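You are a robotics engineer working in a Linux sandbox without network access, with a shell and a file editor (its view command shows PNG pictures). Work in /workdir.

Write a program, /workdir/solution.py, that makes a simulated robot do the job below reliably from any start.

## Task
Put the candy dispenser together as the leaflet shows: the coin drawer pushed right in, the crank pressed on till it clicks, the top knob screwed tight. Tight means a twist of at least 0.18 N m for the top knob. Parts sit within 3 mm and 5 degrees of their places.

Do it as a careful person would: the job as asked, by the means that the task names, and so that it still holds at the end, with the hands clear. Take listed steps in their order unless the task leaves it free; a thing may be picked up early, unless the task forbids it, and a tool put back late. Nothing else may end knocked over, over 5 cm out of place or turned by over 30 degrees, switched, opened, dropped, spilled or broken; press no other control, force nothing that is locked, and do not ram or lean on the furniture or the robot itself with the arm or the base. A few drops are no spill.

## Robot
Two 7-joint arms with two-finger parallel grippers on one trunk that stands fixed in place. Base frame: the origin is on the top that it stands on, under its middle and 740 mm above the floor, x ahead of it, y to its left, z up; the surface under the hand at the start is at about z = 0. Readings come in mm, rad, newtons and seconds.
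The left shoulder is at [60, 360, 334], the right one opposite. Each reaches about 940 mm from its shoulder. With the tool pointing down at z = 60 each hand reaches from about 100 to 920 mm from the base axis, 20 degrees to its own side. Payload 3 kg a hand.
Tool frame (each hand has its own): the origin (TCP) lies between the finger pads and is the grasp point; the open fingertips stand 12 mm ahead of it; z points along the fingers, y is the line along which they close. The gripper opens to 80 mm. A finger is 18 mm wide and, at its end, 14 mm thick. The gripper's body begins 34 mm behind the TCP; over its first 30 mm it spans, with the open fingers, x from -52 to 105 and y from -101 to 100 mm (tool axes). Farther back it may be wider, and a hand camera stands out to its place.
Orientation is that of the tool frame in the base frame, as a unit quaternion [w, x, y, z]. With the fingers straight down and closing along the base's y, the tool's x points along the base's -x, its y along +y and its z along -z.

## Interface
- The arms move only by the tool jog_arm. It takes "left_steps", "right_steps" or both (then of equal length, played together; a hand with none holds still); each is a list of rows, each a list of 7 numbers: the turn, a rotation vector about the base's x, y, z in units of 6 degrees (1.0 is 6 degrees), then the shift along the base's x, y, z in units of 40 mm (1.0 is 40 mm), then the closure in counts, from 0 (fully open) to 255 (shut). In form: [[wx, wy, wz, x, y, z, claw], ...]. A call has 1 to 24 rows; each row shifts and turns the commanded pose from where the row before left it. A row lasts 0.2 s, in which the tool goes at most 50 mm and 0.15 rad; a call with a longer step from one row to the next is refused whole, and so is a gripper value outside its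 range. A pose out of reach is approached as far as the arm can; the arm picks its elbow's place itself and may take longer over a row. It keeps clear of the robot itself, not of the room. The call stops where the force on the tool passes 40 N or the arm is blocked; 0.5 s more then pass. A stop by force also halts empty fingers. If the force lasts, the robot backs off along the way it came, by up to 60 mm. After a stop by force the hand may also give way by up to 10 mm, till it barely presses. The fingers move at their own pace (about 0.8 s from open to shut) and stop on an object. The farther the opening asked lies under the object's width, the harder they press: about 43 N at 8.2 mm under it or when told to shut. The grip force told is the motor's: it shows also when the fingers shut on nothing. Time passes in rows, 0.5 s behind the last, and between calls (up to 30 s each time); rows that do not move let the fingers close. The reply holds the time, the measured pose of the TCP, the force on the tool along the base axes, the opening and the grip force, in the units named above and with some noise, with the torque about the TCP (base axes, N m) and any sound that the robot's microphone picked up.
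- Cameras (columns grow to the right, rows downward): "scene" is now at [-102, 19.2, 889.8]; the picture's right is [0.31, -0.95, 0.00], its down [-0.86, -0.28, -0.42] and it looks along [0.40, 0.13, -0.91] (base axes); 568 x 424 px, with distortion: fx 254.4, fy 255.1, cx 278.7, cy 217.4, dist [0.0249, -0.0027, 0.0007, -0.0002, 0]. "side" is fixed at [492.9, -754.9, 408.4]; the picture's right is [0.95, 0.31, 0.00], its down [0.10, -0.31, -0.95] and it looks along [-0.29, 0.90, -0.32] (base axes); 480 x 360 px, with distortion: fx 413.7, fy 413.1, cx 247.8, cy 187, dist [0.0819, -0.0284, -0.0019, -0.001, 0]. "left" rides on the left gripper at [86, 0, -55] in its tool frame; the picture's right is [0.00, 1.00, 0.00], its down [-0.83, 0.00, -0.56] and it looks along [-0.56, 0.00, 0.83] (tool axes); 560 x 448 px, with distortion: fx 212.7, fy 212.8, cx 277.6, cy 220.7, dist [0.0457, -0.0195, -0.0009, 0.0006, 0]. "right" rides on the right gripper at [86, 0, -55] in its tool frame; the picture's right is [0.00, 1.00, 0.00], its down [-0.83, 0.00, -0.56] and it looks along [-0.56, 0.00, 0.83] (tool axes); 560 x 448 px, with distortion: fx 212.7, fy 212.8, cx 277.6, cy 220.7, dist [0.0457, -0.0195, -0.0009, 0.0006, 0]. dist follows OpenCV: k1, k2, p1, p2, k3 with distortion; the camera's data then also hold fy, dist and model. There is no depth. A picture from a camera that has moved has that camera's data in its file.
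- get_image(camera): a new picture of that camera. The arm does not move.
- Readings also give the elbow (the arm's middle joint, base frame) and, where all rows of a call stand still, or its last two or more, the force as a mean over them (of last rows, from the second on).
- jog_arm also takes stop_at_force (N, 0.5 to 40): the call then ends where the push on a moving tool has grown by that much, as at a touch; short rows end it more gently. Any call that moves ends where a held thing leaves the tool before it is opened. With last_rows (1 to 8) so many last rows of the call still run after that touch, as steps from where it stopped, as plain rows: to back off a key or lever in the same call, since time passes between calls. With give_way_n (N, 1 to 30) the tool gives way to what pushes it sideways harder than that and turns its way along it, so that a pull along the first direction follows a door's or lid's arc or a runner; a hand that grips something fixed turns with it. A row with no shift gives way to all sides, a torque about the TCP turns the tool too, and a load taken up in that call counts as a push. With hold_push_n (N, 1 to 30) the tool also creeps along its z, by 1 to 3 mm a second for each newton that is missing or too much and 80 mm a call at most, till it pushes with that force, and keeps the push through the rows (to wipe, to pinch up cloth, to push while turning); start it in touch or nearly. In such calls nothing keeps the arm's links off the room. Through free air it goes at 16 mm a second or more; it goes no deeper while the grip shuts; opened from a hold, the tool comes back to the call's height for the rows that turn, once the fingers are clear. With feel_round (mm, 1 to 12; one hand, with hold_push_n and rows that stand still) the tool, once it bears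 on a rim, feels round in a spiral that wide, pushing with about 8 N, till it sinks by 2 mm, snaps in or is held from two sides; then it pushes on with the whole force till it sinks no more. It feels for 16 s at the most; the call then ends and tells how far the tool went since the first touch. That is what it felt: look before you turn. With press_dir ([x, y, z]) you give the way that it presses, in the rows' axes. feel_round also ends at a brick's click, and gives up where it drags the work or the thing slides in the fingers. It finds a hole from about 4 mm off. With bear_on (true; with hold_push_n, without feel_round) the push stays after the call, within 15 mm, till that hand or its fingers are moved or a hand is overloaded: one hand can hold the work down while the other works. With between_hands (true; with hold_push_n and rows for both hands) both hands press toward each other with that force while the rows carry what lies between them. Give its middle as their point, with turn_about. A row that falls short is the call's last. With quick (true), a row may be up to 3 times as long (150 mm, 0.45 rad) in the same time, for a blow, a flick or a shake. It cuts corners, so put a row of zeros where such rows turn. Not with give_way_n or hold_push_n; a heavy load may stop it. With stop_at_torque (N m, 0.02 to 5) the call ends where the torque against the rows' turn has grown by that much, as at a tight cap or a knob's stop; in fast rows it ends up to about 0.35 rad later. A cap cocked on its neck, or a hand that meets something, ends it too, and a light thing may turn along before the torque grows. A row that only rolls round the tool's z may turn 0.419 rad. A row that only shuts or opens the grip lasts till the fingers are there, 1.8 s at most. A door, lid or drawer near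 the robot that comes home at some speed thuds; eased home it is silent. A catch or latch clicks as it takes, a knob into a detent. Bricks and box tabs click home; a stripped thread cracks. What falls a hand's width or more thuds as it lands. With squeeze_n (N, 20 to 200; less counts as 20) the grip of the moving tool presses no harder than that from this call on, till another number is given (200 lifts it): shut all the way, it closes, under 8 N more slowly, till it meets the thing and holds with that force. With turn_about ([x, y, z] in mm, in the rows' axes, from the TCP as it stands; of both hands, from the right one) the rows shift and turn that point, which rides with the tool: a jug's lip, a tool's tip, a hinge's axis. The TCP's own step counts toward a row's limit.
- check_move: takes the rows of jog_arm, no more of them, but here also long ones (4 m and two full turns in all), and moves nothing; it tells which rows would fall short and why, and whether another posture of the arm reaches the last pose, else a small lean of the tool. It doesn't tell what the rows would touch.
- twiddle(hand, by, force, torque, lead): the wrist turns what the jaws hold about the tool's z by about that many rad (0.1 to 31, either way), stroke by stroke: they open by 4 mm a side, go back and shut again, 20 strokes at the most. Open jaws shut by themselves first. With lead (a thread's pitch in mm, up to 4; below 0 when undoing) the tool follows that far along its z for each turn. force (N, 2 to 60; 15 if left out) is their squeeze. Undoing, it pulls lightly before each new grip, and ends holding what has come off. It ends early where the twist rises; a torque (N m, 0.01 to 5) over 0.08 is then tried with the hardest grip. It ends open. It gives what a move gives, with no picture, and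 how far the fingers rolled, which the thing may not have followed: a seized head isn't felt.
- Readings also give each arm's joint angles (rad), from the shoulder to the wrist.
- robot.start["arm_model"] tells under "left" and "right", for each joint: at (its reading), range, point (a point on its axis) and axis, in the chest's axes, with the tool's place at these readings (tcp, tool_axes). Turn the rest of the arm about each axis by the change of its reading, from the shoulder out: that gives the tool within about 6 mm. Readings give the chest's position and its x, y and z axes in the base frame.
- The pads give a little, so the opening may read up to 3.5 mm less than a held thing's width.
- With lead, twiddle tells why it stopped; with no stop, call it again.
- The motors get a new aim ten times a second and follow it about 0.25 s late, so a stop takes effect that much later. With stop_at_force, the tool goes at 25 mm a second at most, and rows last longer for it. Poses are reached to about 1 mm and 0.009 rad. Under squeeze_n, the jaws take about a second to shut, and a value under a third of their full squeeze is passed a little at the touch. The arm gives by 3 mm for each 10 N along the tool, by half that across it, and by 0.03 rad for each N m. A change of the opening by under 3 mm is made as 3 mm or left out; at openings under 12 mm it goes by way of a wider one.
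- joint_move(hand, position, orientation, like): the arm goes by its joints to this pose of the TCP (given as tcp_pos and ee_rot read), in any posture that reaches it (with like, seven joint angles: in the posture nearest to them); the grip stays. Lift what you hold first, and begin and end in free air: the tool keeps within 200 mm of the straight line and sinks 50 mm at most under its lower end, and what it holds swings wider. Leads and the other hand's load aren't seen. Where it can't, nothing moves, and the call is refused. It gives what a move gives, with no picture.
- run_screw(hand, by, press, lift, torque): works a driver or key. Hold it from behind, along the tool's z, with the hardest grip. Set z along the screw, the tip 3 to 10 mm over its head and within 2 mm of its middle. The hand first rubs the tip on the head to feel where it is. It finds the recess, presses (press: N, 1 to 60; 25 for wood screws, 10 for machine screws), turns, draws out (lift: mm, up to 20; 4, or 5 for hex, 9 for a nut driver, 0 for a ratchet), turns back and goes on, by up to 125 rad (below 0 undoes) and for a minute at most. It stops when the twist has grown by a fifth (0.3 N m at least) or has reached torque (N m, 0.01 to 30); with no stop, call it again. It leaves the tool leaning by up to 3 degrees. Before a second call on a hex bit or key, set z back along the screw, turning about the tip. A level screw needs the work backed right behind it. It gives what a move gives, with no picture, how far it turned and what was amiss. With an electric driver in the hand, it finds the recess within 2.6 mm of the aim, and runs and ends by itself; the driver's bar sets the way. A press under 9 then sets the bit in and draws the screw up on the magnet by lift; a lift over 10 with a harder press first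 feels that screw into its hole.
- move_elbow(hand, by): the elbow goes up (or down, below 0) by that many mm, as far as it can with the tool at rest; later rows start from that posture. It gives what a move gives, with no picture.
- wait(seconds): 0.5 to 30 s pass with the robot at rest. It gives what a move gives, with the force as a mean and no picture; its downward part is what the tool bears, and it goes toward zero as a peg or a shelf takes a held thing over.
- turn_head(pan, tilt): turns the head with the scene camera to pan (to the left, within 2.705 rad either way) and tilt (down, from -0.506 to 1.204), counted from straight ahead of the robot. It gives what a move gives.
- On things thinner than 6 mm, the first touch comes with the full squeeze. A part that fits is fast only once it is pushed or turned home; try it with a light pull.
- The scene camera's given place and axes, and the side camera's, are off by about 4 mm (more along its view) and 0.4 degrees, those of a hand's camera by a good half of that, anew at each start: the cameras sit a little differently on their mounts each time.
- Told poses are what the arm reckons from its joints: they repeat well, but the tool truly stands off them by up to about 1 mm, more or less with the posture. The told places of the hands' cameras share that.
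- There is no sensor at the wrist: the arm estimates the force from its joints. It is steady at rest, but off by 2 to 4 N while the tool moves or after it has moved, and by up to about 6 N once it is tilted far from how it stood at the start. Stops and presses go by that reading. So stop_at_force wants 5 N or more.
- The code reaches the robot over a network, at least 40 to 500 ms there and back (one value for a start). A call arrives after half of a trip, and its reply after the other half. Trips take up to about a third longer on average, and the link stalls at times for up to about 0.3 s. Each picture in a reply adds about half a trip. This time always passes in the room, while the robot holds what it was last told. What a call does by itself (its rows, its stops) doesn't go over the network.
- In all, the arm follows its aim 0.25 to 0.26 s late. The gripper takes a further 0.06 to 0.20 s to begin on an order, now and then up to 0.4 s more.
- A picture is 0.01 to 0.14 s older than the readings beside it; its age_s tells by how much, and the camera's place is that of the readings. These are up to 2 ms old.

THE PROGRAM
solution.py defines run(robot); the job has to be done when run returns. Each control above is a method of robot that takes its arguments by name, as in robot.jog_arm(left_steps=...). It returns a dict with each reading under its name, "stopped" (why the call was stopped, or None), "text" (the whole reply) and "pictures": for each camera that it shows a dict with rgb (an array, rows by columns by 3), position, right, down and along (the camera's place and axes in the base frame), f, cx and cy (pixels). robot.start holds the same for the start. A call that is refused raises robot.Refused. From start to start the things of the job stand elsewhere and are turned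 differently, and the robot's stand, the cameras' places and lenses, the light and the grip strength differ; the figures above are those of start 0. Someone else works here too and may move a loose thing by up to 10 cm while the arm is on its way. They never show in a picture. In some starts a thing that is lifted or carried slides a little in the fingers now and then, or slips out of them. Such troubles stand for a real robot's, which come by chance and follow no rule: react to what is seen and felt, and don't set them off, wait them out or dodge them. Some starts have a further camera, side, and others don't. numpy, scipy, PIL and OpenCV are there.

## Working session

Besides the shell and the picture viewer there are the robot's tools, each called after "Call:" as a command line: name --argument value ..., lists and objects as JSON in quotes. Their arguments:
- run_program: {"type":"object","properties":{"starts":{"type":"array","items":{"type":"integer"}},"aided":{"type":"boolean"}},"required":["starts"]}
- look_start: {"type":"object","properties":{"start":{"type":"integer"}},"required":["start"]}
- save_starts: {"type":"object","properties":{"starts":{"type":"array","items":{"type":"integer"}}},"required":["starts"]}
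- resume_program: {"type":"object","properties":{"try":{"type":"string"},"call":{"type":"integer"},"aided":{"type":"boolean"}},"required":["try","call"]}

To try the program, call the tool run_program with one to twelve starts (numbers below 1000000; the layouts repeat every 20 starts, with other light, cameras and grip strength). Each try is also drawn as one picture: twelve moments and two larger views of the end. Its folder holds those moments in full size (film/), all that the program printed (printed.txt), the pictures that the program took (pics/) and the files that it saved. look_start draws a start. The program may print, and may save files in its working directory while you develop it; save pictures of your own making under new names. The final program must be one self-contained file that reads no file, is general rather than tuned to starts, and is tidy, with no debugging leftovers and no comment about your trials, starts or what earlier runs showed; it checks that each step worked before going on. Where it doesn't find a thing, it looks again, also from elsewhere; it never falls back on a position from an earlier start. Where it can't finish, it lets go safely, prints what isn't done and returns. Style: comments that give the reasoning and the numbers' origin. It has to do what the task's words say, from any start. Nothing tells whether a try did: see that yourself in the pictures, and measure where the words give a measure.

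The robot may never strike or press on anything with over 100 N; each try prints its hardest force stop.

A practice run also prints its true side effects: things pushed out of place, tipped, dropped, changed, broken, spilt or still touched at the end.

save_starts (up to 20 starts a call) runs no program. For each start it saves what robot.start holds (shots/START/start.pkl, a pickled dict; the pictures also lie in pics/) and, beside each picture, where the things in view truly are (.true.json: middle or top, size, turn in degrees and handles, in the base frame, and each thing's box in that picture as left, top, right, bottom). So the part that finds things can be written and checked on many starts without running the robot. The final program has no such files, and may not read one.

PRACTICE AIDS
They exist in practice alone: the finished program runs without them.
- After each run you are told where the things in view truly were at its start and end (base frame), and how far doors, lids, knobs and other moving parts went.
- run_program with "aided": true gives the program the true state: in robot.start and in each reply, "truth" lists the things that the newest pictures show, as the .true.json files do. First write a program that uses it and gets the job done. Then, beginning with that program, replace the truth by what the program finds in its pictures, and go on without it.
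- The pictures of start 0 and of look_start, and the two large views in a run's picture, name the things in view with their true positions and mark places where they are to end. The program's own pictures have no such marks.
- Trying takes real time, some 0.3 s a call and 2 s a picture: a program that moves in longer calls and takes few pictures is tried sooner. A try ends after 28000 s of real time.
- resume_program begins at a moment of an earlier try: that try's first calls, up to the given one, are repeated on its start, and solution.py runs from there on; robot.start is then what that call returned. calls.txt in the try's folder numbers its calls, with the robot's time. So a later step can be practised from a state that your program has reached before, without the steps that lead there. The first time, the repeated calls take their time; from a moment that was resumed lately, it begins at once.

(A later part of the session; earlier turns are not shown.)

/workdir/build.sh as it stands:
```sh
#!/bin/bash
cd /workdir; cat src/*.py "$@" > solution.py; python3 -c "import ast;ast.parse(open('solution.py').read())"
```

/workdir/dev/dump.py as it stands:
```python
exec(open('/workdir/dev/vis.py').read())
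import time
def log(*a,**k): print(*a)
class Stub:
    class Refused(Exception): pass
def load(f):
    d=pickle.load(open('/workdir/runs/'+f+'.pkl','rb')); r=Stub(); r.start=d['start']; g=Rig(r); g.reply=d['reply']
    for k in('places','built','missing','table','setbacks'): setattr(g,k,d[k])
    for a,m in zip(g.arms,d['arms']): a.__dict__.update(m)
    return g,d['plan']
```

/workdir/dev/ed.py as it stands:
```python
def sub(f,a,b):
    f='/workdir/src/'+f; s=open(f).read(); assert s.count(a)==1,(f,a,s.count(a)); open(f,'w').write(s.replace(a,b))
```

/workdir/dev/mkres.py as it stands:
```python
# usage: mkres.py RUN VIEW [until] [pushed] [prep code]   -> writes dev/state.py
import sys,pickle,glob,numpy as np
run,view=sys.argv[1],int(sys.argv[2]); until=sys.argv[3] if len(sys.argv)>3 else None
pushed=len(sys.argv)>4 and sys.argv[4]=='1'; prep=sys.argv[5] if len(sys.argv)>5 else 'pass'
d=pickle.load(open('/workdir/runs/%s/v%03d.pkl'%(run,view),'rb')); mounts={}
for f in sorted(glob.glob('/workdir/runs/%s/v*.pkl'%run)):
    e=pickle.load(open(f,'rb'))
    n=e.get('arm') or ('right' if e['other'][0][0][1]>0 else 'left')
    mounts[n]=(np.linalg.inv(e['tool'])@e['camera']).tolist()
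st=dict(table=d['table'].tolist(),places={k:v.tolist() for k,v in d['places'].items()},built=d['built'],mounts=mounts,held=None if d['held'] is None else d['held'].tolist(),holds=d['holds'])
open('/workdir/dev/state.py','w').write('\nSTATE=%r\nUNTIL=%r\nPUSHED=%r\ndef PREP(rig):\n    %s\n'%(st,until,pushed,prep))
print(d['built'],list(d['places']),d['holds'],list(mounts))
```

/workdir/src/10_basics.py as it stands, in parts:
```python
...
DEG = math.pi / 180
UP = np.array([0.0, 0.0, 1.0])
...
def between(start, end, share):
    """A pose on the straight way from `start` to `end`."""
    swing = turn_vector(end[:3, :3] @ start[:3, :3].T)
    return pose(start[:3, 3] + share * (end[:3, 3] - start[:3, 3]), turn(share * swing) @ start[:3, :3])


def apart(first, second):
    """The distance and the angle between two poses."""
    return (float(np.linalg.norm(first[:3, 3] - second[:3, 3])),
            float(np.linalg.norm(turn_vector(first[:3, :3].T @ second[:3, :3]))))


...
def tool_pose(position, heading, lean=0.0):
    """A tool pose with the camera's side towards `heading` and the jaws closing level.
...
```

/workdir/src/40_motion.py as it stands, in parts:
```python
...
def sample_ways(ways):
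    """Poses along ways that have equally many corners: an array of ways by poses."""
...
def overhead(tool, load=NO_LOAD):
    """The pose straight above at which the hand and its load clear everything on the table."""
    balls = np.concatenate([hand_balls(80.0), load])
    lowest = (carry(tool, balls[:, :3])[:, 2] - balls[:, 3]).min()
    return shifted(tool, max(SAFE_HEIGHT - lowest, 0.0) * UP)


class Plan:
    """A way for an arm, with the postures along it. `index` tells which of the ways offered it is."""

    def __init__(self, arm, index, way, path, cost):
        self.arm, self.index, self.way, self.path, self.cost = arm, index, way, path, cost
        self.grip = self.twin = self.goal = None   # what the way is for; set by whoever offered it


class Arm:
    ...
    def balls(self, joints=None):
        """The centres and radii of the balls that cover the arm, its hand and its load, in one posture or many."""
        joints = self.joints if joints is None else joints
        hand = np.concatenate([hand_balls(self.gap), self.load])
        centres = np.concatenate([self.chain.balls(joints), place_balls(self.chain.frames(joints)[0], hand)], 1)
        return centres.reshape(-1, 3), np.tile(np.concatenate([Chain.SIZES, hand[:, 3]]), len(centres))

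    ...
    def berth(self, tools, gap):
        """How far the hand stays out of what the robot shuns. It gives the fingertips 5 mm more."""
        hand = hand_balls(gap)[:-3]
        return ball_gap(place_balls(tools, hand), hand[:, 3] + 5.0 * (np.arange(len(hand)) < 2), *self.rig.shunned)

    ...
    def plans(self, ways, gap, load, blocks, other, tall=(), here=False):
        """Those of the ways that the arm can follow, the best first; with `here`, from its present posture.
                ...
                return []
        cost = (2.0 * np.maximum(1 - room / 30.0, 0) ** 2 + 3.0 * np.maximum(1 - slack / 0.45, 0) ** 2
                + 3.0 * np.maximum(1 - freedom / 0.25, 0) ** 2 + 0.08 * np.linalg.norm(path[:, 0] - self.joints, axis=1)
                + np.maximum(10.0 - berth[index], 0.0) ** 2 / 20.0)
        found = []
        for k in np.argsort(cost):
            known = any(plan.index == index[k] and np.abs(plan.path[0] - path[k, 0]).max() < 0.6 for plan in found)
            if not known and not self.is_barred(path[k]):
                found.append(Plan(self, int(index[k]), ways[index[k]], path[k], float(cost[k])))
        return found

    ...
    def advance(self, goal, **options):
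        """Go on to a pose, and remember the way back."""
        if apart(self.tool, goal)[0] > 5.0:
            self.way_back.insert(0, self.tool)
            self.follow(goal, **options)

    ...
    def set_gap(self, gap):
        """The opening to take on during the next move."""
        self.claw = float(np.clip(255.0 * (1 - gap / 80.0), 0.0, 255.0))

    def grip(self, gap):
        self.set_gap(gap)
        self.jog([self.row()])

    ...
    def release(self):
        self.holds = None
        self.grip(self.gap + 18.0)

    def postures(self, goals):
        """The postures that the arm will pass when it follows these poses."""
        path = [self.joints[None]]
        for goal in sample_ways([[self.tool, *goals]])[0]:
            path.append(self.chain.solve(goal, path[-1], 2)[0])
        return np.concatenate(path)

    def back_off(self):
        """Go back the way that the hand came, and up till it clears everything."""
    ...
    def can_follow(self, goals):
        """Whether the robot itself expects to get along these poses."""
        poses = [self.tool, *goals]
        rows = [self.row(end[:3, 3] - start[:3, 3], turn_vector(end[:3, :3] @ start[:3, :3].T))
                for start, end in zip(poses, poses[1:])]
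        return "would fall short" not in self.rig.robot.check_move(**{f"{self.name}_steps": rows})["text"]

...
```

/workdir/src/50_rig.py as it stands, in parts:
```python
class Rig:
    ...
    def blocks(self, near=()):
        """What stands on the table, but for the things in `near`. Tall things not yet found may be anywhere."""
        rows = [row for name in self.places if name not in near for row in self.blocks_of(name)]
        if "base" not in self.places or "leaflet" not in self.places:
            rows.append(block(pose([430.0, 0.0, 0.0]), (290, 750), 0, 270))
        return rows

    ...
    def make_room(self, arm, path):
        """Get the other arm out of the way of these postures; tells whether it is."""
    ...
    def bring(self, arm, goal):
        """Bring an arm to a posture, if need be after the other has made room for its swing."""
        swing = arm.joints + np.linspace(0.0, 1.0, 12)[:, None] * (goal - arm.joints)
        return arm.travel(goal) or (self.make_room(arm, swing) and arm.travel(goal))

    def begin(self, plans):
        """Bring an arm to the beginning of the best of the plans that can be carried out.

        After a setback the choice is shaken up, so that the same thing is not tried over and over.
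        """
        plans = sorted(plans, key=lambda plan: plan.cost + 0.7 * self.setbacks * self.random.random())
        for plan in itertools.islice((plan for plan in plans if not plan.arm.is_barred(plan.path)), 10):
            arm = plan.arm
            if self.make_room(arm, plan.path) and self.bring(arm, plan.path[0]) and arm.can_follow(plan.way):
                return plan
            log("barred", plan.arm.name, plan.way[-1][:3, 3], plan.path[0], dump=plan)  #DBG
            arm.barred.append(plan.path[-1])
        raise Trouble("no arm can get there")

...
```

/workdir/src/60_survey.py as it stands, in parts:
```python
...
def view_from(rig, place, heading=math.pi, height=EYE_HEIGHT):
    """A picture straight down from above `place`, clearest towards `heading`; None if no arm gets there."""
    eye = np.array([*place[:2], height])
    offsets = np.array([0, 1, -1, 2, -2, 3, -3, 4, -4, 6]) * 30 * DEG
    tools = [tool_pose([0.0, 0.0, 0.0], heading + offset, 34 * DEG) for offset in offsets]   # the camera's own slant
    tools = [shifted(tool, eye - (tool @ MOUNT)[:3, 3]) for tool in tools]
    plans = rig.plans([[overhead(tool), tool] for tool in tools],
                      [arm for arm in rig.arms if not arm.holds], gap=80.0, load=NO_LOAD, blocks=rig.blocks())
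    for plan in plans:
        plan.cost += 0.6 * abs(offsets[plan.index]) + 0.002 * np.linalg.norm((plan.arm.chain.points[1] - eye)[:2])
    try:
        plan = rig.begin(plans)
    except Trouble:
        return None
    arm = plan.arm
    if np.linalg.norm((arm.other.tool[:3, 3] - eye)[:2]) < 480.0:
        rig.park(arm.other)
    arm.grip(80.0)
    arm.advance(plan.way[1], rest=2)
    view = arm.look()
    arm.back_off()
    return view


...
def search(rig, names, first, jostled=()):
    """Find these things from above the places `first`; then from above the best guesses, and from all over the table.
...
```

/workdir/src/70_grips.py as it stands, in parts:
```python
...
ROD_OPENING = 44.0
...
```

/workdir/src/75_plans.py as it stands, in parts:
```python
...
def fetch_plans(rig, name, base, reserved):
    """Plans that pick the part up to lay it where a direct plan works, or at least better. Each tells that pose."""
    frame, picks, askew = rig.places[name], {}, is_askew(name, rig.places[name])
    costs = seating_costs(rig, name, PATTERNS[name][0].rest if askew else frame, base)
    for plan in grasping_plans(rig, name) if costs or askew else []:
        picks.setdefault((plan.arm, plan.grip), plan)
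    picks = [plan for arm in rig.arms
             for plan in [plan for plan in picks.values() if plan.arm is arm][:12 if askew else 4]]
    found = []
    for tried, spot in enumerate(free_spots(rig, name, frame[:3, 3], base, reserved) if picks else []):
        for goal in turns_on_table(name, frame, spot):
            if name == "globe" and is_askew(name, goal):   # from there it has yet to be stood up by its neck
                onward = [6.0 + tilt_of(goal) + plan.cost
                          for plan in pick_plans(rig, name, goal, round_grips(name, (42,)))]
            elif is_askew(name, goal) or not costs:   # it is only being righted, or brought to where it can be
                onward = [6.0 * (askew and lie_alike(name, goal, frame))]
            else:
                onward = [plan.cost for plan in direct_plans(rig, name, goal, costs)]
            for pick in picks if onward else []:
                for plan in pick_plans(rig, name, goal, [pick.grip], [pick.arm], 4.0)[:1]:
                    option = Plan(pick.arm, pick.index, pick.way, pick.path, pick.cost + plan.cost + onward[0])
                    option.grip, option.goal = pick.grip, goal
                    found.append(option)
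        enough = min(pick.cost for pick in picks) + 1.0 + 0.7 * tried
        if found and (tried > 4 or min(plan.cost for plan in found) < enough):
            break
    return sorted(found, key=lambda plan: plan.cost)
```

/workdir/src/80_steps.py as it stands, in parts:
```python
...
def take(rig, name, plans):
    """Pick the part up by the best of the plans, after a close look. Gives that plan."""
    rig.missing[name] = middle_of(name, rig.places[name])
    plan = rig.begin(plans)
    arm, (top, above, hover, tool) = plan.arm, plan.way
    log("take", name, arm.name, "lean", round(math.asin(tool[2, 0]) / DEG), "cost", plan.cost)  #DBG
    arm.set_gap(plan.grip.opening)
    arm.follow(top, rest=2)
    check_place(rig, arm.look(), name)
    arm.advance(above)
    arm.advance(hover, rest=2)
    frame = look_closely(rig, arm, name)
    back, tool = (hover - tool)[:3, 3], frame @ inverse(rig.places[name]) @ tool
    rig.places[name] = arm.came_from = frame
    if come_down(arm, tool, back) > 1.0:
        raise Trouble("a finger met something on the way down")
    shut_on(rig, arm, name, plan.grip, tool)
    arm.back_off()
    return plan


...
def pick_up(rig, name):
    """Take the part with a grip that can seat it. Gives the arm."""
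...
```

```bash
cd /workdir && grep -v " find " runs/093_start201/log.txt | cut -c1-200; cat > /tmp/t1.py <<'E'
exec(open('/workdir/dev/dump.py').read())
import re
for lf in sorted(glob.glob('runs/0[6-9]*_start*/log.txt')):
    L=open(lf).read().split('\n')
    for i,l in enumerate(L):
        if '> check' in l and 'body' in l and '[d' in L[i+1]:
            d=re.search(r'\[(d\d+)\]',L[i+1]).group(1); f=lf[5:-8]+'/'+d
            try: g,plan=load(f)
            except Exception as e: print(f,e); continue
            name,way,path=plan
            arm=[a for a in g.arms if a.name==name][0]; o=arm.other
            m=re.search(r'\(row (\d): .*?short by ([\d.]+)',l); row=int(m.group(1)); short=float(m.group(2))
            poses=[arm.tool,*way]; a,b=poses[row-1],poses[row]; D=apart(a,b)[0]
            stop=between(a,b,max(1-short/max(D,1e-6),0))
            q=arm.postures([*way[:row-1],stop])[-1]
            c,r=arm.balls(q[None]); oc,orr=g.shunned
            dist=np.linalg.norm(c[:,None]-oc[None],axis=2)-r[:,None]-orr[None]; dist[:6]=999
            k=np.dstack(np.unravel_index(np.argsort(dist,None),dist.shape))[0][:4]
            print(f,name,'row',row,'stop',stop[:3,3].round(),arm.gap,[(int(i),int(j),round(float(dist[i,j]))) for i,j in k],c[k[0,0]].round(),oc[k[0,1]].round(), arm.berth(sample_ways([way]),arm.gap).round())
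g,_=load('090_start199/d02'); print({k:v[:2,3].round().tolist() for k,v in g.places.items()})
E
python3 /tmp/t1.py
```

```text
084_start184/d12 left row 2 stop [-139.  107.  195.] 80.1 [(14, 2, 97), (17, 2, 101), (11, 2, 110), (28, 2, 124)] [-28. 227. 390.] [ 60. 360. 225.] [[167. 149. 135. 126. 123.]]
090_start199/d01 right row 3 stop [183. 297. 162.] 63.1 [(22, 1, 11), (28, 2, 16), (24, 1, 19), (29, 2, 22)] [169. 333. 160.] [ 65. 354. 119.] [[67. 67. 38. 18. 12. 13. -1. -3. -5. -0.]]
090_start199/d03 right row 3 stop [186. 297. 159.] 63.1 [(22, 1, 13), (28, 2, 19), (24, 1, 20), (35, 2, 25)] [172. 333. 157.] [ 65. 354. 119.] [[69. 69. 40. 21. 15. 15.  2. -0. -2.  3.]]
090_start199/d04 right row 3 stop [186. 297. 160.] 63.1 [(22, 1, 13), (28, 2, 15), (35, 2, 19), (24, 1, 20)] [173. 333. 158.] [ 65. 354. 119.] [[69. 69. 40. 21. 15. 13.  2. -0. -2. -1.]]
090_start199/d06 right row 3 stop [186. 297. 162.] 80.2 [(22, 1, 10), (28, 2, 18), (24, 1, 18), (35, 2, 25)] [169. 341. 160.] [ 65. 354. 119.] [[66. 66. 37. 16. 10. 12. -2. -5. -6.  2.]]
090_start199/d08 right row 3 stop [186. 297. 162.] 80.2 [(22, 1, 10), (24, 1, 19), (28, 2, 22), (29, 2, 29)] [169. 341. 160.] [ 65. 354. 119.] [[68. 68. 38. 17. 10. 12. -2. -4. -7.  1.]]
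{'base': [208.0, 103.0], 'leaflet': [573.0, -105.0], 'dome': [327.0, 441.0], 'guard': [390.0, -144.0], 'wheel': [183.0, 297.0], 'ring': [387.0, 117.0], 'globe': [369.0, 258.0], 'knob': [132.0, -90.0], 'gasket': [560.0, 420.0]}grep: runs/093_start201/log.txt: No such file or directory
```

```bash
cd /workdir && ls runs | tail -3; cat src/85_front.py | sed -n '/^def insert_drawer/,$p'; cat src/87_stack.py
```

```text
091_start201
092_start201
093_start201
def insert_drawer(rig, arm):
    """Feed the drawer into its slot as far as the hand can go."""
    grip = seating_grips("drawer", None)[0]
    come_before(rig, rig.begin(seat_plans(rig, "drawer", rig.places["base"], arm.held, arm.gap, [arm])))
    waiting = [arm.tool] + arm.way_back

    # The slot leaves a millimetre. Gripped anew on the table before it, the drawer is level and at a known height.
    doorstep = rig.places["base"] @ route("drawer")[1]
    if come_down(arm, shifted(doorstep @ inverse(arm.held), 0.7 * UP)) > 20.0:
        raise Trouble("something lies before the base")
    rig.places["drawer"], rig.missing["drawer"] = doorstep, doorstep[:3, 3]
    arm.release()
    view = arm.look()
    lying = measure_lying("drawer", [view], doorstep)
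    log("doorstep", lying.support, (inverse(doorstep) @ lying.frame)[:3, 3], at=("drawer", lying.frame))  #DBG
    base = measure_base(rig, [view.past(load_balls("drawer", doorstep))])
    tool = doorstep @ pose((inverse(doorstep) @ lying.frame)[0, 3] * AHEAD) @ grip.tool
    arm.follow(shifted(tool, 5.0 * UP), pace=SLOW / 2)
    arm.settle(tool, pace=CREEP)
    shut_on(rig, arm, "drawer", grip, tool)

    # It is aimed at the middle of the slot's play, and where it catches, a little beside that.
    arm.follow(shifted(arm.tool, PARTS["drawer"].seat[2, 3] * UP), pace=SLOW / 2)
    for aside, rise in ((0.0, 0.7), (0.0, 0.7), (0.0, 1.4), (0.9, 0.7), (-0.9, 0.7), (0.0, 0.1)):
        before, deep = (base @ shifted(stop, [0.0, aside, rise]) @ inverse(arm.held) for stop in route("drawer")[2:])
        arm.settle(before)
        arm.way_back = [before] + waiting
        short = arm.creep(deep, pace=1.3)
        stood, base = base, measure_base(rig, [arm.past_load(arm.look())])
        log("deep", short, apart(stood, base)[0], arm.tool[2, 3] - tool[2, 3], at=("drawer", arm.tool @ arm.held))  #DBG
        if short + apart(stood, base)[0] < 12.0:
            arm.release()
            rig.built.append("drawer")
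            return arm.back_off()
    raise Trouble("it did not go into its slot")


def push_drawer(rig):
    """Push the drawer home with the shut fingertips, and measure how far it went."""
    start, end = pushing_tool(rig.places["base"], 40.0), pushing_tool(rig.places["base"], 0.0)
    plan = rig.begin(rig.plans([[overhead(start), overhead(start), start, end]], gap=0.0, load=NO_LOAD,
                               blocks=rig.blocks(("base",)), tall=rig.base_blocks(rig.places["base"])))
    arm = plan.arm
    arm.set_gap(0.0)
    come_before(rig, plan)
    if rig.setbacks:
        hold_base(rig, plan)
    arm.settle(pushing_tool(rig.places["base"], 36.0))
    arm.way_back.insert(0, arm.tool)
    # Pushed 5 mm too far, the base yields: it slides, and the drawer is sure to be at its stop.
    arm.creep(pushing_tool(rig.places["base"], -5.0), force=30.0 if rig.setbacks else 15.0)
    base = measure_base(rig, [arm.look()])
    out = (arm.tool - pushing_tool(base, 0.0))[:3, 3] @ base[:3, 0]
    log("out", out, arm.force, at=("drawer", base @ PARTS["drawer"].seat))  #DBG
    clear_out(rig)
    if abs(out) > 2.5:
        raise Trouble("it did not go right in")


def press_crank(rig, arm):
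    """Press the crank onto its pin till it clicks, while the other hand holds the base."""
    plan = rig.begin(seat_plans(rig, "crank", rig.places["base"], arm.held, arm.gap, [arm]))
    come_before(rig, plan)
    hold_base(rig, plan)
    view = arm.look()
    base = measure_base(rig, [arm.past_load(view)])
    check_grip(arm, view)
    before, seat = (base @ stop @ plan.twin @ inverse(arm.held) for stop in route("crank")[1:])
    inward = -base[:3, 0]
    arm.settle(before)
    arm.way_back.insert(0, before)
    rig.sounds = ""
    # The catch is met 1.2 mm short of home; a touch long before that is the pin's end.
    short = arm.creep(shifted(seat, 3.0 * inward), force=8.0, pace=1.0) - 3.0
    log("on pin", short, at=("crank", arm.tool @ arm.held))  #DBG
    if short > 4.5:
        arm.jog([arm.row()] * 8, hold_push_n=12.0, feel_round=4.0, press_dir=inward.tolist())
        short = (seat - arm.tool)[:3, 3] @ inward
        log("felt round", short, at=("crank", arm.tool @ arm.held))  #DBG
    for force in (14.0, 22.0, 30.0, 38.0):
        if short < 4.5 and not rig.clicked():
            arm.feel((4.0 + 0.3 * force) * inward, force, pace=0.7)   # the arm gives by 0.3 mm a newton
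            log("push", force, rig.clicked())  #DBG
    if not rig.clicked():
        raise Trouble("it did not click")
    arm.relax(inward)
    arm.release()
    rig.built.append("crank")
    arm.way_back[0] = shifted(arm.tool, -40.0 * inward)
    clear_out(rig)


# ---------------------------------------------------------------------------
# The parts that go over the rod
# ---------------------------------------------------------------------------

THREAD_START = 264.5   # the knob's height when it is set on; tight, it is 5.5 turns lower


def sight_rod(rig, arm, plan):
    """Look at the base and the held part from both lookouts. Gives the base's frame, moved under the rod's end."""
    views = []
    for lookout in plan.way[1:3]:
        arm.follow(lookout, pace=BRISK, rest=2)
        views.append(arm.look())
    clear = [arm.past_load(view) for view in views]
    base = measure_base(rig, clear)
    bottom = 260.0 if "dome" in rig.built else 232.0
    rod = fit(clear, lambda eye, up: rod_edges(eye, up, bottom), base, [1.5, 1.5, 0.0, 0.0, 0.0, 0.0],
              (4, 2.5, 1.5, 1.5))
    log("rod", (rod.frame - base)[:3, 3], rod.support, rod.count)  #DBG
    check_grip(arm, views[-1])
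    return rod.frame if rod.support > 0.3 else base


def centred_on(name, view, base):
    """The base's frame, moved to the middle of the guard or the gasket, which show best from close by."""
    seat = base @ PARTS[name].seat
    if name == "guard":
        found = fit([view], guard_edges, seat, [2.0, 2.0, 0.3, 0.0, 0.0, 0.2])
    else:   # its groove's edges run close beside its own, so each search is kept narrow
        found = best_fit([view], gasket_edges, seat, [2.0, 2.0, 0.3, 0.0, 0.0, 0.0], 2.5, reach=(2.5, 1.5, 1.5))
    log("seat", name, (found.frame - seat)[:3, 3], found.support, at=(name, found.frame))  #DBG
    return shifted(base, (found.frame - seat)[:3, 3] * [1.0, 1.0, 0.0] * (found.support > 0.3))


def enter_gasket(arm, tool):
    """Feel for the shift from `tool` at which the globe's foot, with its 1.4 mm of play, goes into the gasket.

    On the gasket's top it stops 4.9 mm short. It is lifted between tries: rubbed on the rubber, it would tip.
    """
    for shift in [np.zeros(3)] + [2.0 * level(k * 60 * DEG) for k in (0, 3, 1, 4, 2, 5)]:
        arm.settle(shifted(tool, shift + 10.0 * UP))
        short = arm.creep(shifted(tool, shift))
        log("peck", shift, short, at=("globe", arm.tool @ arm.held))  #DBG
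        if short < 3.8:
            return shift
    raise Trouble("its foot did not go into the gasket")


def stir(arm, tool):
    """Draw the globe's foot once round a small circle. A gasket that has caught on its groove's edge then drops in."""
    raised = shifted(tool, 2.0 * UP)
    arm.follow(*[shifted(raised, 2.4 * level(k * 45 * DEG)) for k in range(9)], raised, pace=CREEP, rest=2)
    arm.settle(shifted(tool, 3.0 * UP), pace=CREEP)


def turn_back(arm, seat):
    """A hub rolls between the pads on its way down the rod. Turn the part's holes back to where they belong."""
    for _ in range(3):
        error = wrap(bearing(seat[:3, 0]) - bearing((arm.tool @ measure_held(arm, arm.look()))[:3, 0]), 120 * DEG)
        log("rolled", error / DEG)  #DBG
        if abs(error) < 1.5 * DEG:
            return
        arm.jog(arm.rows(pose(), pose(rotation=spin(np.clip(error, -0.2, 0.2))), SLOW) + [arm.row()] * 2)


def stack(rig, arm):
    """Bring the part down over the rod, and let it go."""
    name = arm.holds
    plan = rig.begin(seat_plans(rig, name, rig.places["base"], arm.held, arm.gap, [arm]))
    base = sight_rod(rig, arm, plan)
    seat = PARTS[name].seat @ plan.twin
    last = THREAD_START if name == "knob" else seat[2, 3] + LET_GO[name]

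    def tool_at(height):
        return shifted(base @ seat, (height - seat[2, 3]) * UP) @ inverse(arm.held)

    arm.follow(tool_at(ROD_TOP + 20.0), pace=BRISK)
    if name in THREADED:
        arm.settle(tool_at(ROD_TOP + 4.0))
        height = ROD_TOP - 10.0 + arm.creep(tool_at(ROD_TOP - 10.0), pace=1.0)
        log("threading", height, at=(name, arm.tool @ arm.held))  #DBG
        # The knob stops on the thread 3.5 mm down; after a touch, heights read 1 to 2.7 mm too high.
        if height > (ROD_TOP if name == "knob" else ROD_TOP - 4.0):
            raise Trouble("its bore missed the rod")
        short = 0.0 if name == "knob" else arm.creep(tool_at(last), force=8.0, pace=2.0 if name == "dome" else 4.0)
    else:
        arm.follow(tool_at(last + 20.0), pace=1.5 * SLOW, rest=2)
        view = arm.look()
        if name != "ring":
            base = centred_on("guard", arm.past_load(view) if name == "gasket" else view, base)
        check_grip(arm, view)
        if name == "globe":
            off_middle = (centred_on("gasket", view, base) - base)[:3, 3]
            base = shifted(base, enter_gasket(arm, shifted(tool_at(last), off_middle)))
            stir(arm, tool_at(last))
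        else:
            arm.settle(tool_at(last + 10.0))
        short = arm.creep(tool_at(last))
    log("down", short, at=(name, arm.tool @ arm.held))  #DBG
    if name in DISCS:   # these two slide the rest of the way by themselves
        turn_back(arm, base @ seat)
    elif short > 3.0:
        raise Trouble("it stopped short of its seat")
    let_go = arm.tool
    arm.release()
    rig.missing[name] = base[:3, 3]
    arm.follow(shifted(let_go, 65.0 * UP), pace=BRISK, rest=2, gently=16.0)
    if not sits(rig, name, arm.look()):
        if name not in DISCS and come_down(arm, let_go) < 3.0 and arm.seize(name, arm.width):
            del rig.missing[name]
        raise Trouble("it does not sit on its seat")
    rig.built.append(name)
    del rig.missing[name]
    arm.back_off()


def red_share(view, frame, points, z):
    """How much of these points, at that height in the frame, shows red; all of it if none shows."""
    points = carry(frame, np.column_stack([points, np.full(len(points), z)]))
    pixels = view.pixels(points[~view.hidden(points)])
    log("red", view.sample(pixels[None], colour_kinds(view)["red"]).mean())  #DBG
    return view.sample(pixels[None], colour_kinds(view)["red"]).mean() if len(pixels) else 1.0


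def sits(rig, name, view, tight=False):
    """Whether the part shows on its seat.

    The fit is good to 3 mm; where the part is absent, its support stays under 0.17.
    """
    seat = rig.places["base"] @ (pose(THREAD_START * UP) if name == "knob" and not tight else PARTS[name].seat)
    # The gasket's edges look like those of its empty groove and the knob's like the dome's hub, but those are red.
    if name == "gasket":   # in its groove, it shows within 1.6 mm of the guard's middle
        middle = centred_on("guard", view, rig.places["base"])
        return red_share(view, seat, hoops(44.5), 9.4) < 0.2 and apart(centred_on(name, view, middle), middle)[0] < 2.4
    if name == "knob" and red_share(view, seat, hoops(3, 6, 9), 23.0) > 0.4:
        return False
    found = fit([view], PARTS[name].raised_edges, seat, [1.5, 1.5, 3.0, 0.03, 0.03, 0.2 * (name in DISCS)])
    change = inverse(seat) @ found.frame
    log("seated", name, change[:3, 3], turn_vector(change[:3, :3]) / DEG, found.support, found.count, at=(name, seat))  #DBG
    if name == "globe" and change[2, 3] > 2.2:   # half of what it stands too high with its foot on the gasket's top
        return False
    return found.support > 0.2 and np.abs(change[:3, 3]).max() < 4.5 and tilt_of(change) < 5 * DEG


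def out_of_line(name, view, base):
    """By how much the wheel or the guard is turned on its seat."""
    seat = base @ PARTS[name].seat
    fits = [fit([view], PARTS[name].edges, seat @ start, [1.5, 1.5, 3.0, 0.0, 0.0, 0.2], reach=(9, 6, 4, 2.5, 1.5, 1.5))
            for start in spins(18)[:6]]
    found = max(fits, key=lambda found: found.support)
    log("in line", name, wrap(bearing(found.frame[:3, 0]) - bearing(seat[:3, 0]), 120 * DEG) / DEG, found.support, at=(name, seat))  #DBG
    return wrap(bearing(found.frame[:3, 0]) - bearing(seat[:3, 0]), 120 * DEG)


def line_up(rig, name):
    """A disc may spin a little as it slides down the rod. Turn it back with a fingertip in one of its windows."""
    if rig.setbacks > 4:   # the other parts can go on all the same
        return print(f"Not done: lining up the {title_of(name)}.")
    view = view_from(rig, rig.places["base"][:2, 3])
    if not view:
        raise Trouble("no arm can get over the base")
    base = measure_base(rig, [view])
    error = out_of_line(name, view, base)
    if abs(error) < 3 * DEG:
        return
    # The fingers straddle the collar, as with the gasket. The inner one dips 3 mm, and is then 20 degrees wide.
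    thickness, half_window = DISCS[name]
    window = base @ PARTS[name].seat @ pose(rotation=spin(error - math.copysign(half_window - 16 * DEG, error)))
    tools = [window @ twin @ over((45.5, 0.0), thickness - 3.0, side * 90 * DEG, 47 * DEG)
             for twin in PARTS[name].twins for side in (-1, 1)]
    plan = rig.begin(rig.plans([[overhead(tool), tool] for tool in tools], gap=28.0, load=NO_LOAD,
                               blocks=rig.blocks(("base",)), tall=rig.base_blocks(base)))
    arm = plan.arm
    arm.set_gap(28.0)
    arm.follow(plan.way[0], rest=2)
    if come_down(arm, plan.way[1]) > 2.0:
        raise Trouble("a finger met something on the way down")
    for _ in range(12):   # the hand never turns by more than the disc has to, so it cannot overshoot
        swing = base @ pose(rotation=spin(np.clip(-error, -0.15, 0.15))) @ inverse(base)
        arm.follow(swing @ arm.tool, pace=CREEP, rest=2)
        arm.way_back = [swing @ stop for stop in arm.way_back]
        error = out_of_line(name, arm.look(), base)
        if abs(error) < 1.5 * DEG:
            return arm.back_off()
    raise Trouble("it did not turn")


def fit_round_rod(rig, name):
    """The pose of the gasket, the globe or the ring, if it lies on the stack with the rod through it; else None."""
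    views = views_round(rig, rig.places["base"][:3, 3], EYE_HEIGHT)
    seat = measure_base(rig, views) @ PARTS[name].seat
    # Off the middle, it lies flat on what is below, or droops by about a degree for each mm.
    starts = [seat] + [seat @ pose(off * level(heading) + 4.0 * UP, turn(droop * DEG * np.cross(UP, level(heading))))
                       for off in (5, 13, 21, 29) for droop in (0, off) for heading in np.arange(12) * 30 * DEG]
    edges = PARTS[name].raised_edges
    fits = [fit(views, edges, start, [6.0, 6.0, 4.0, 0.15, 0.15, 0.0], (8, 4)) for start in starts]
    fits = [fit(views, edges, found.frame, [3.0, 3.0, 3.0, 0.1, 0.1, 0.0])
            for found in fits[:1] + sorted(fits, key=lambda found: -found.support)[:12]]
    best = max(fits, key=lambda found: found.support)
    if name == "gasket" and np.median([red_share(view, best.frame, hoops(44.5), 9.4) for view in views]) > 0.2:
        return None
    log("round rod", name, len(views), best.support, fits[0].support, (inverse(seat) @ best.frame)[:3, 3], tilt_of(best.frame) / DEG, at=(name, best.frame))  #DBG
    return best.frame if best.support > 0.25 else None


def take_off_rod(rig, name, frame):
    """Pick up a part that lies round the rod: clear of the rod, but high up, since its low side lies on the stack."""
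    grips, base = seating_grips(name, frame), rig.places["base"]
    offers = [(pick_ways(name, frame @ twin, inverse(grip.tool))[0], grip)
              for grip in grips for twin in PARTS[name].twins]
    plans = rig.plans([way for way, _ in offers], gap=grips[0].opening, load=NO_LOAD,
                      blocks=rig.blocks(("base",)), tall=rig.base_blocks(base))
    hand = np.concatenate([hand_balls(grips[0].opening), hand_balls(grips[0].width)])
    for plan in plans:
        plan.grip = offers[plan.index][1]
        room = room_left(place_balls(plan.way[-1], hand), hand[:, 3], [block(base, radius=3.0, top=ROD_TOP)])
        plan.cost += 3.0 * max(2.0 - room, 0.0) - 0.5 * plan.way[-1][2, 3]
    rig.places[name] = frame
    take(rig, name, plans)


def regain(rig, name):
    """Look on the stack for a part that was lost over it. Tells whether it has slid onto its seat or is held again."""
    rig.places.pop(name, None)
    if name in THREADED:
        view = view_from(rig, rig.places["base"][:2, 3])
        if not (view and sits(rig, name, view)):
            return False
    else:
        frame = fit_round_rod(rig, name)
        if frame is None:
            return False
        error = inverse(rig.places["base"] @ PARTS[name].seat) @ frame
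        if math.hypot(*error[:2, 3]) > 4.5 or error[2, 3] > 2.2 or tilt_of(error) > 3.5 * DEG:
            take_off_rod(rig, name, frame)
            return True
    rig.built.append(name)
    del rig.missing[name]
    return True


def twist(rig, arm, by, torque):
    """Turn the knob down by so many rad; tells whether that torque was reached first."""
    rig.call("twiddle", hand=arm.name, by=by, force=40.0, torque=torque, lead=1.0)
    log("twiddle", torque, rig.reply["fingers rolled"], rig.reply["stopped"], arm.tool[:3, 3], at=("knob", rig.places["base"] @ PARTS["knob"].seat))  #DBG
    if "hold nothing" in (rig.reply["stopped"] or ""):
        rig.built.remove("knob")
        rig.missing["knob"] = rig.places["base"][:3, 3]
        raise Trouble("the knob is not on the rod")
    return "rose to the torque" in (rig.reply["stopped"] or "")


def tighten_knob(rig):
    """Screw the knob down, and twist it well past the torque that is asked for."""
    put_on(rig, "knob")
    grip = seating_grips("knob", None)[0]
    plan = rig.begin(seat_plans(rig, "knob", rig.places["base"], inverse(grip.tool), grip.width))
    arm = plan.arm
    arm.set_gap(grip.width + 18.0)
    arm.follow(plan.way[0], rest=2)
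    base = measure_base(rig, [arm.look()])
    # Halfway down the thread, the pads have its head between them however far it has been turned.
    if come_down(arm, base @ shifted(PARTS["knob"].seat, 2.7 * UP) @ plan.twin @ grip.tool) > 3.0:
        raise Trouble("a finger met something on the way down")
    # It takes about 38 rad. The hand follows the thread, so after 48 it is set to the knob's height again.
    # A weak grip slips short of 0.32 N m; it is then enough that 0.21 is met again at once.
    tight = (any(twist(rig, arm, 12.0, 0.21) for _ in range(4))
             and (twist(rig, arm, 1.0, 0.32) or twist(rig, arm, 1.0, 0.21)))
    arm.grip(grip.width + 18.0)
    arm.follow(shifted(arm.tool, 50.0 * UP), pace=BRISK, rest=2, gently=16.0)
    arm.way_back = []
    if not (tight and sits(rig, "knob", arm.look(), tight=True)):
        raise Trouble("the knob is not down and tight")
    arm.back_off()
    rig.park(arm)
```

Call:
resume_program --try "090_start201" --call 363 --aided true

```text
start 201: the program ran to its end; ended at 1490 s after 299 calls; force stops 0; side effects: none; picture: runs/094_start201/film.png
truly, at the start (base frame, mm): candy dispenser base middle [398.0, 371.0, 134.0], turned -81.0 degrees; dispensing wheel middle [254.0, 275.0, 11.0], turned -144.0 degrees; guard plate middle [75.0, -183.0, 9.0], turned -11.0 degrees; globe gasket middle [139.0, 104.0, 5.0], turned -41.0 degrees; dispenser globe middle [491.0, 203.0, 53.0], turned -100.0 degrees; top ring middle [260.0, -47.0, 6.0], turned 128.0 degrees; dispenser dome middle [367.0, 620.0, 14.0], turned -140.0 degrees; coin drawer middle [129.0, 558.0, 11.0], turned 108.0 degrees; dispenser crank middle [308.0, -328.0, 9.0], turned 31.0 degrees; top knob middle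 [416.0, -130.0, 13.0], turned -111.0 degrees; leaflet middle [594.0, -120.0, 133.0], turned -90.0 degrees
truly, at the end (base frame, mm): candy dispenser base middle [409.0, 349.0, 134.0], turned 149.0 degrees; dispensing wheel middle [254.0, 275.0, 11.0], turned -144.0 degrees; guard plate middle [75.0, -183.0, 9.0], turned -11.0 degrees; globe gasket middle [139.0, 104.0, 5.0], turned -41.0 degrees; dispenser globe middle [491.0, 204.0, 53.0], turned -100.0 degrees; top ring middle [260.0, -47.0, 6.0], turned 128.0 degrees; dispenser dome middle [367.0, 620.0, 14.0], turned -140.0 degrees; coin drawer middle [430.0, 383.0, 20.0], turned 149.0 degrees; dispenser crank middle [445.0, 410.0, 72.0], turned -31.0 degrees; top knob middle [416.0, -130.0, 13.0], turned -111.0 degrees
 786/  0 v0 SETBACK resumed [d01]
 946/ 46 v9 SETBACK it slipped out of the fingers [d02]
1057/ 96 v15 SETBACK it slipped out of the fingers [d03]
1293/210 v32 SETBACK it slipped out of the fingers [d04]
1490/261 v44 END
```

```bash
cd /workdir && sed -n '1,/^def clear_out/p' src/85_front.py; grep -v " find " runs/094_start201/log.txt | cut -c1-200 | head -40; grep -n " 84[0-9]\.[0-9] s" runs/090_start201/calls.txt; grep -v "hollow\| find " runs/090_start206/log.txt | grep -B6 -A10 "d01" | cut -c1-200
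```

```text
# ---------------------------------------------------------------------------
# The drawer and the crank
# ---------------------------------------------------------------------------

def come_before(rig, plan):
    """Come down before the base's front to the plan's third pose, with a look from the first and one from there."""
    arm, planned = plan.arm, rig.places["base"]
    arm.follow(plan.way[0], rest=2)
    move = measure_base(rig, [arm.past_load(arm.look())]) @ inverse(planned)
    arm.follow(move @ plan.way[1], rest=1)
    arm.advance(move @ plan.way[2], pace=BRISK, rest=2)
    view = arm.look()
    measure_base(rig, [arm.past_load(view)])
    return view


def hold_base(rig, work):
    """Press the base down by its rod with the other hand: alone, it slides at about 8 N."""
    plan = rig.begin(holding_plans(rig, work, rig.places["base"]))
    arm, (_, hover, tool) = plan.arm, plan.way
    log("holder", arm.name, "lean", round(math.asin(tool[2, 0]) / DEG), plan.cost)  #DBG
    arm.set_gap(ROD_OPENING)
    arm.follow(plan.way[0])
    if come_down(arm, tool, (hover - tool)[:3, 3]) > 3.0 or not arm.seize("base", 6.0):
        raise Trouble("the other hand did not get hold of the rod")
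    arm.jog([arm.row()] * 8, hold_push_n=25.0, press_dir=[0.0, 0.0, -1.0], bear_on=True)


def clear_out(rig):
 786/  0 v0 STEP putting on the crank
 786/  0 v0 SETBACK resumed [d01]
 788/  0 v0    > heard: thud
 854/ 36 v5 fallen crank 4 0.56 [(0.63, 70), (0.59, 75), (0.58, 90), (0.58, 70), (0.58, 20), (0.57, 90)]
 854/ 36 v5 lies crank 11 101 | true-est [-0.6  0.5 -0. ] yaw 2
 886/ 41 v5 take crank left lean 51 cost 5.29
 892/ 42 v7 lying crank 0.66 61 | true-est [-2.5  0.4 -0. ] yaw -1
 915/ 43 v7 laid crank 11 lean 51 short 0.33 | true-est [-0.3  3.  -0. ] yaw 0
 928/ 45 v7 take crank left lean 52 cost 2.30
 933/ 46 v9 lying crank 0.67 60 | true-est [-1.3  0.4 -0. ] yaw 0
 946/ 46 v9    > heard: thud
 946/ 46 v9    > stopped in row 16 (left hand): the held thing left the tool; the commanded pose is now the measured one
 946/ 46 v9 SETBACK it slipped out of the fingers [d02]
1000/ 85 v14 fallen crank 4 0.22 [(0.68, 60), (0.66, 65), (0.65, 60), (0.64, 65), (0.64, 60), (0.63, 65)]
1000/ 85 v14 lies crank 61 180 | true-est [-0.5 -2.1 -1.6] yaw 2
1038/ 95 v14 take crank left lean 30 cost 1.16
1057/ 96 v15    > stopped in row 7 (left hand): the held thing left the tool; the commanded pose is now the measured one
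1057/ 96 v15 SETBACK it slipped out of the fingers [d03]
1235/195 v31 fallen crank 4 0.25 [(0.71, 65), (0.71, 60), (0.71, 55), (0.69, 60), (0.69, 55), (0.67, 55)]
1235/195 v31 lies crank 63 180 | true-est [ 0.1 -1.6 -2.1] yaw 3
1276/209 v31 take crank left lean 42 cost 2.07
1293/210 v32    > heard: thud
1293/210 v32    > stopped in row 16 (left hand): the held thing left the tool; the commanded pose is now the measured one
1293/210 v32 SETBACK it slipped out of the fingers [d04]
1350/247 v37 fallen crank 4 0.60 [(0.67, 90), (0.67, 15), (0.66, 90), (0.65, 15), (0.64, 15), (0.63, 85)]
1350/247 v37 lies crank 11 101 | true-est [ 0.2 -0.1 -0. ] yaw 2
1383/255 v37 take crank left lean 0 cost 3.03
1388/256 v39 lying crank 0.67 61 | true-est [ 1.6  0.6 -0. ] yaw 0
1408/256 v39 laid crank 11 lean 0 short 2.12 | true-est [ 2.  -0.3  1. ] yaw 0
1418/258 v39 take crank left lean 52 cost 1.74
1423/259 v41 lying crank 0.67 60 | true-est [ 0.7 -1.8 -0. ] yaw -0
1440/260 v42 base 0.60 553 | true-est [0.8 1.6 0.2] yaw -0
1444/260 v43 base 0.39 346 | true-est [1.  0.1 0.1] yaw -0
1450/261 v43 holder right lean -25 0.18
1461/261 v44 base 0.40 346 | true-est [ 0.5  0.1 -0.2] yaw -0
1461/261 v44 in hand crank 45.20 (0.66, 52, array([-0.9,  0. , -0.1]), array([-0.1,  0.3,  0. ])) (0.7, 52, array([-2.2,  0.1,  0.9]), array([-0.2, -0.8,  0.2])) | true-est [ 1.3  1.4 -0.7] yaw -1
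1474/261 v44 on pin 1.76 | true-est [ 0.2  1.5 -0.8] yaw -0
1477/261 v44    > heard: snap
1477/261 v44 push 14.00 True
1490/261 v44 END
400:400 840.3 s joint_move
401:401 840.4 s check_move
402:402 841.3 s jog_arm
403:403 843.1 s jog_arm
404:404 843.2 s get_image
405:405 845.6 s jog_arm
 219/ 66 v16 laid crank 11 lean -14 short 0.79 | true-est [ 1.3 -1.  -0. ] yaw 0
 242/ 82 v16 take crank left lean -14 cost 3.01
 248/ 83 v18 lying crank 0.76 62 | true-est [-2.  -0.2 -0. ] yaw 1
 270/ 83 v18 laid crank 11 lean -14 short 0.68 | true-est [ 1.9 -1.9 -0. ] yaw 1
 282/ 86 v18 take crank left lean 52 cost 2.28
 286/ 87 v20 lying crank 0.78 60 | true-est [ 0.4  0.2 -0. ] yaw 1
 303/ 88 v20 SETBACK no arm can get there [d01]
 303/ 88 v20 SETBACK no arm can get there [d02]
 312/ 88 v20 laid crank 11 lean 52 short 0.55 | true-est [ 0.4  0.2 -0. ] yaw 0
 322/ 91 v20 take crank left lean 52 cost 2.32
 327/ 92 v22 lying crank 0.78 60 | true-est [-0.4 -0.3 -0. ] yaw -1
 347/ 93 v23 base 0.74 554 | true-est [-0.4 -0.  -0.2] yaw 1
 351/ 93 v24 base 0.65 352 | true-est [-0.5  0.4  0.1] yaw 0
 359/ 94 v24 holder right lean -25 0.73
 370/ 94 v25 base 0.64 352 | true-est [-0.7  0.5 -0.2] yaw 0
 370/ 94 v25 in hand crank 45.20 (0.6, 52, array([ 0.3, -0. , -0.4]), array([-0. , -0.2,  0. ])) (0.63, 56, array([ 3.4,  0.4, -3. ]), array([-0.2,  5.8,  0.2])) | true-est [-0.3 -0.5 -0.6] yaw -0
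 383/ 94 v25 on pin 1.29 | true-est [-0.1 -0.3 -1.1] yaw -1
```

```bash
cd /workdir && cat > /tmp/e.py <<'E'
exec(open('/workdir/dev/ed.py').read())
sub('40_motion.py','''    """A way for an arm, with the postures along it. `index` tells which of the ways offered it is."""

    def __init__(self, arm, index, way, path, cost):
        self.arm, self.index, self.way, self.path, self.cost = arm, index, way, path, cost
''','''    """A way for an arm, with the postures and the opening along it. `index` tells which of the ways offered it is."""

    def __init__(self, arm, index, way, path, gap, cost):
        self.arm, self.index, self.way, self.path, self.gap, self.cost = arm, index, way, path, gap, cost
''')
sub('40_motion.py','ways[index[k]], path[k], float(cost[k])))','ways[index[k]], path[k], gap, float(cost[k])))')
sub('75_plans.py','''                    option = Plan(pick.arm, pick.index, pick.way, pick.path, pick.cost + plan.cost + onward[0])
                    option.grip, option.goal = pick.grip, goal
''','''                    option = copy.copy(pick)
                    option.goal, option.cost = goal, pick.cost + plan.cost + onward[0]
''')
sub('50_rig.py','''            if self.make_room(arm, plan.path) and self.bring(arm, plan.path[0]) and arm.can_follow(plan.way):
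                return plan
''','''            if self.make_room(arm, plan.path) and self.bring(arm, plan.path[0]):
                if not arm.holds:
                    arm.grip(plan.gap)
                if arm.can_follow(plan.way):
                    return plan
''')
sub('60_survey.py','    arm.grip(80.0)\n','')
sub('80_steps.py','    arm.set_gap(plan.grip.opening)\n','')
sub('80_steps.py','    arm.set_gap(ROD_OPENING)\n','')
sub('85_front.py','    arm.set_gap(ROD_OPENING)\n','')
sub('85_front.py','    arm.set_gap(0.0)\n','')
sub('87_stack.py','    arm.set_gap(28.0)\n','')
sub('87_stack.py','    arm.set_gap(grip.width + 18.0)\n','')
sub('87_stack.py','    arm.grip(grip.width + 18.0)\n','    arm.grip(plan.gap)\n')
E
python3 /tmp/e.py; grep -n "set_gap\|Plan(" src/*.py; ./build.sh dev/log.py dev/state.py dev/res.py
```

```text
src/40_motion.py:60:        self.set_gap(self.gap)
src/40_motion.py:186:                found.append(Plan(self, int(index[k]), ways[index[k]], path[k], gap, float(cost[k])))
src/40_motion.py:263:    def set_gap(self, gap):
src/40_motion.py:268:        self.set_gap(gap)
```

Call:
resume_program --try "090_start201" --call 405 --aided true

```text
start 201: the program ran to its end; ended at 1123 s after 122 calls; force stops 0; side effects: none; picture: runs/095_start201/film.png
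truly, at the start (base frame, mm): candy dispenser base middle [398.0, 371.0, 134.0], turned -81.0 degrees; dispensing wheel middle [254.0, 275.0, 11.0], turned -144.0 degrees; guard plate middle [75.0, -183.0, 9.0], turned -11.0 degrees; globe gasket middle [139.0, 104.0, 5.0], turned -41.0 degrees; dispenser globe middle [491.0, 203.0, 53.0], turned -100.0 degrees; top ring middle [260.0, -47.0, 6.0], turned 128.0 degrees; dispenser dome middle [367.0, 620.0, 14.0], turned -140.0 degrees; coin drawer middle [129.0, 558.0, 11.0], turned 108.0 degrees; dispenser crank middle [308.0, -328.0, 9.0], turned 31.0 degrees; top knob middle [416.0, -130.0, 13.0], turned -111.0 degrees; leaflet middle [594.0, -120.0, 133.0], turned -90.0 degrees
truly, at the end (base frame, mm): candy dispenser base middle [409.0, 349.0, 134.0], turned 149.0 degrees; dispensing wheel middle [254.0, 275.0, 11.0], turned -144.0 degrees; guard plate middle [75.0, -183.0, 9.0], turned -11.0 degrees; globe gasket middle [139.0, 104.0, 5.0], turned -41.0 degrees; dispenser globe middle [323.0, -211.0, 53.0], turned 139.0 degrees; top ring middle [260.0, -47.0, 6.0], turned 128.0 degrees; dispenser dome middle [367.0, 620.0, 14.0], turned -140.0 degrees; coin drawer middle [430.0, 383.0, 20.0], turned 149.0 degrees; dispenser crank middle [444.0, 410.0, 72.0], turned 149.0 degrees; top knob middle [416.0, -130.0, 13.0], turned -111.0 degrees
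 850/  0 v0 SETBACK resumed [d01]
1122/112 v15 END
```

```bash
cd /workdir && cat > dev/stage.py <<'E'

def stage(rig,name,on,off,z=55):
    arm=pick_up(rig,name); c=rig.places[on][:3,3]+off
    tools=[tool_pose(c+z*UP,h*DEG,0.0) for h in range(0,360,30)]
    plan=rig.begin(rig.plans([[overhead(t,arm.load),t] for t in tools],[arm],gap=60.0,load=arm.load,blocks=rig.blocks()))
    arm.advance(plan.way[1],rest=2); arm.release(); arm.back_off(); rig.missing[name]=c
E
for s in 202 204; do grep "STEP putting on the crank" runs/090_start$s/log.txt; done; python3 - <<'E'
import pickle,re
for s in (202,204):
    l=[l for l in open(f'/workdir/runs/090_start{s}/log.txt') if 'STEP putting on the crank' in l][0]
    t=float(l.split('/')[0]); v=int(re.search(r'v(\d+)',l).group(1))
    d=pickle.load(open(f'/workdir/runs/090_start{s}/v{v:03d}.pkl','rb')); print({k:p[:2,3].round().tolist() for k,p in d['places'].items()})
    print([c.strip() for c in open(f'/workdir/runs/090_start{s}/calls.txt') if c[0].isdigit() and abs(float(c.split()[1])-t)<0.6])
E
```

```text
 270/ 76 v20 STEP putting on the crank
 230/ 79 v16 STEP putting on the crank
{'base': [364.0, 151.0], 'leaflet': [588.0, -123.0], 'dome': [450.0, 534.0], 'guard': [57.0, -183.0], 'wheel': [207.0, 300.0], 'gasket': [183.0, -15.0], 'ring': [390.0, 3.0], 'globe': [477.0, 300.0], 'knob': [291.0, 9.0], 'crank': [330.0, -182.0]}
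['127 270.1 s jog_arm']
{'base': [156.0, -149.0], 'leaflet': [588.0, -423.0], 'dome': [495.0, 207.0], 'guard': [351.0, -513.0], 'wheel': [237.0, 30.0], 'gasket': [210.0, -330.0], 'ring': [396.0, -381.0], 'globe': [456.0, 6.0], 'knob': [111.0, -459.0], 'crank': [162.0, -614.0]}
['101 229.8 s jog_arm']
```

```bash
cd /workdir && python3 dev/mkres.py 090_start202 20 crank 1 "stage(rig,'crank','ring',np.array([12.,8,0]))"; ./build.sh dev/log.py dev/stage.py dev/state.py dev/res.py
```

```text
['drawer'] ['base', 'leaflet', 'dome', 'guard', 'wheel', 'gasket', 'ring', 'globe', 'knob', 'crank'] None ['right', 'left']
```

Call:
resume_program --try "090_start202" --call 127 --aided true

```text
start 202: the program ran to its end; ended at 1066 s after 264 calls; force stops 0; side effects: none; picture: runs/096_start202/film.png
truly, at the start (base frame, mm): candy dispenser base middle [221.0, 138.0, 134.0], turned 24.0 degrees; dispensing wheel middle [211.0, 299.0, 11.0], turned 98.0 degrees; guard plate middle [63.0, -184.0, 9.0], turned -179.0 degrees; globe gasket middle [184.0, -17.0, 5.0], turned 113.0 degrees; dispenser globe middle [479.0, 302.0, 53.0], turned -159.0 degrees; top ring middle [393.0, 1.0, 6.0], turned -62.0 degrees; dispenser dome middle [453.0, 538.0, 14.0], turned -121.0 degrees; coin drawer middle [237.0, 600.0, 11.0], turned 103.0 degrees; dispenser crank middle [345.0, -187.0, 9.0], turned 75.0 degrees; top knob middle [293.0, 9.0, 13.0], turned -34.0 degrees; leaflet middle [592.0, -123.0, 133.0], turned -89.0 degrees
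truly, at the end (base frame, mm): candy dispenser base middle [364.0, 151.0, 134.0], turned -91.0 degrees; dispensing wheel middle [211.0, 299.0, 11.0], turned 98.0 degrees; guard plate middle [63.0, -184.0, 9.0], turned -179.0 degrees; globe gasket middle [184.0, -17.0, 5.0], turned 113.0 degrees; dispenser globe middle [479.0, 302.0, 53.0], turned -159.0 degrees; top ring middle [319.0, -211.0, 6.0], turned -43.0 degrees; dispenser dome middle [453.0, 538.0, 14.0], turned -121.0 degrees; coin drawer middle [323.0, 151.0, 20.0], turned -91.0 degrees; dispenser crank middle [294.0, 151.0, 72.0], turned -91.0 degrees; top knob middle [293.0, 9.0, 13.0], turned -34.0 degrees
 377/ 29 v4 SETBACK resumed [d01]
 654/244 v20 SETBACK the crank does not show from close by [d02]
1066/419 v39 END
```

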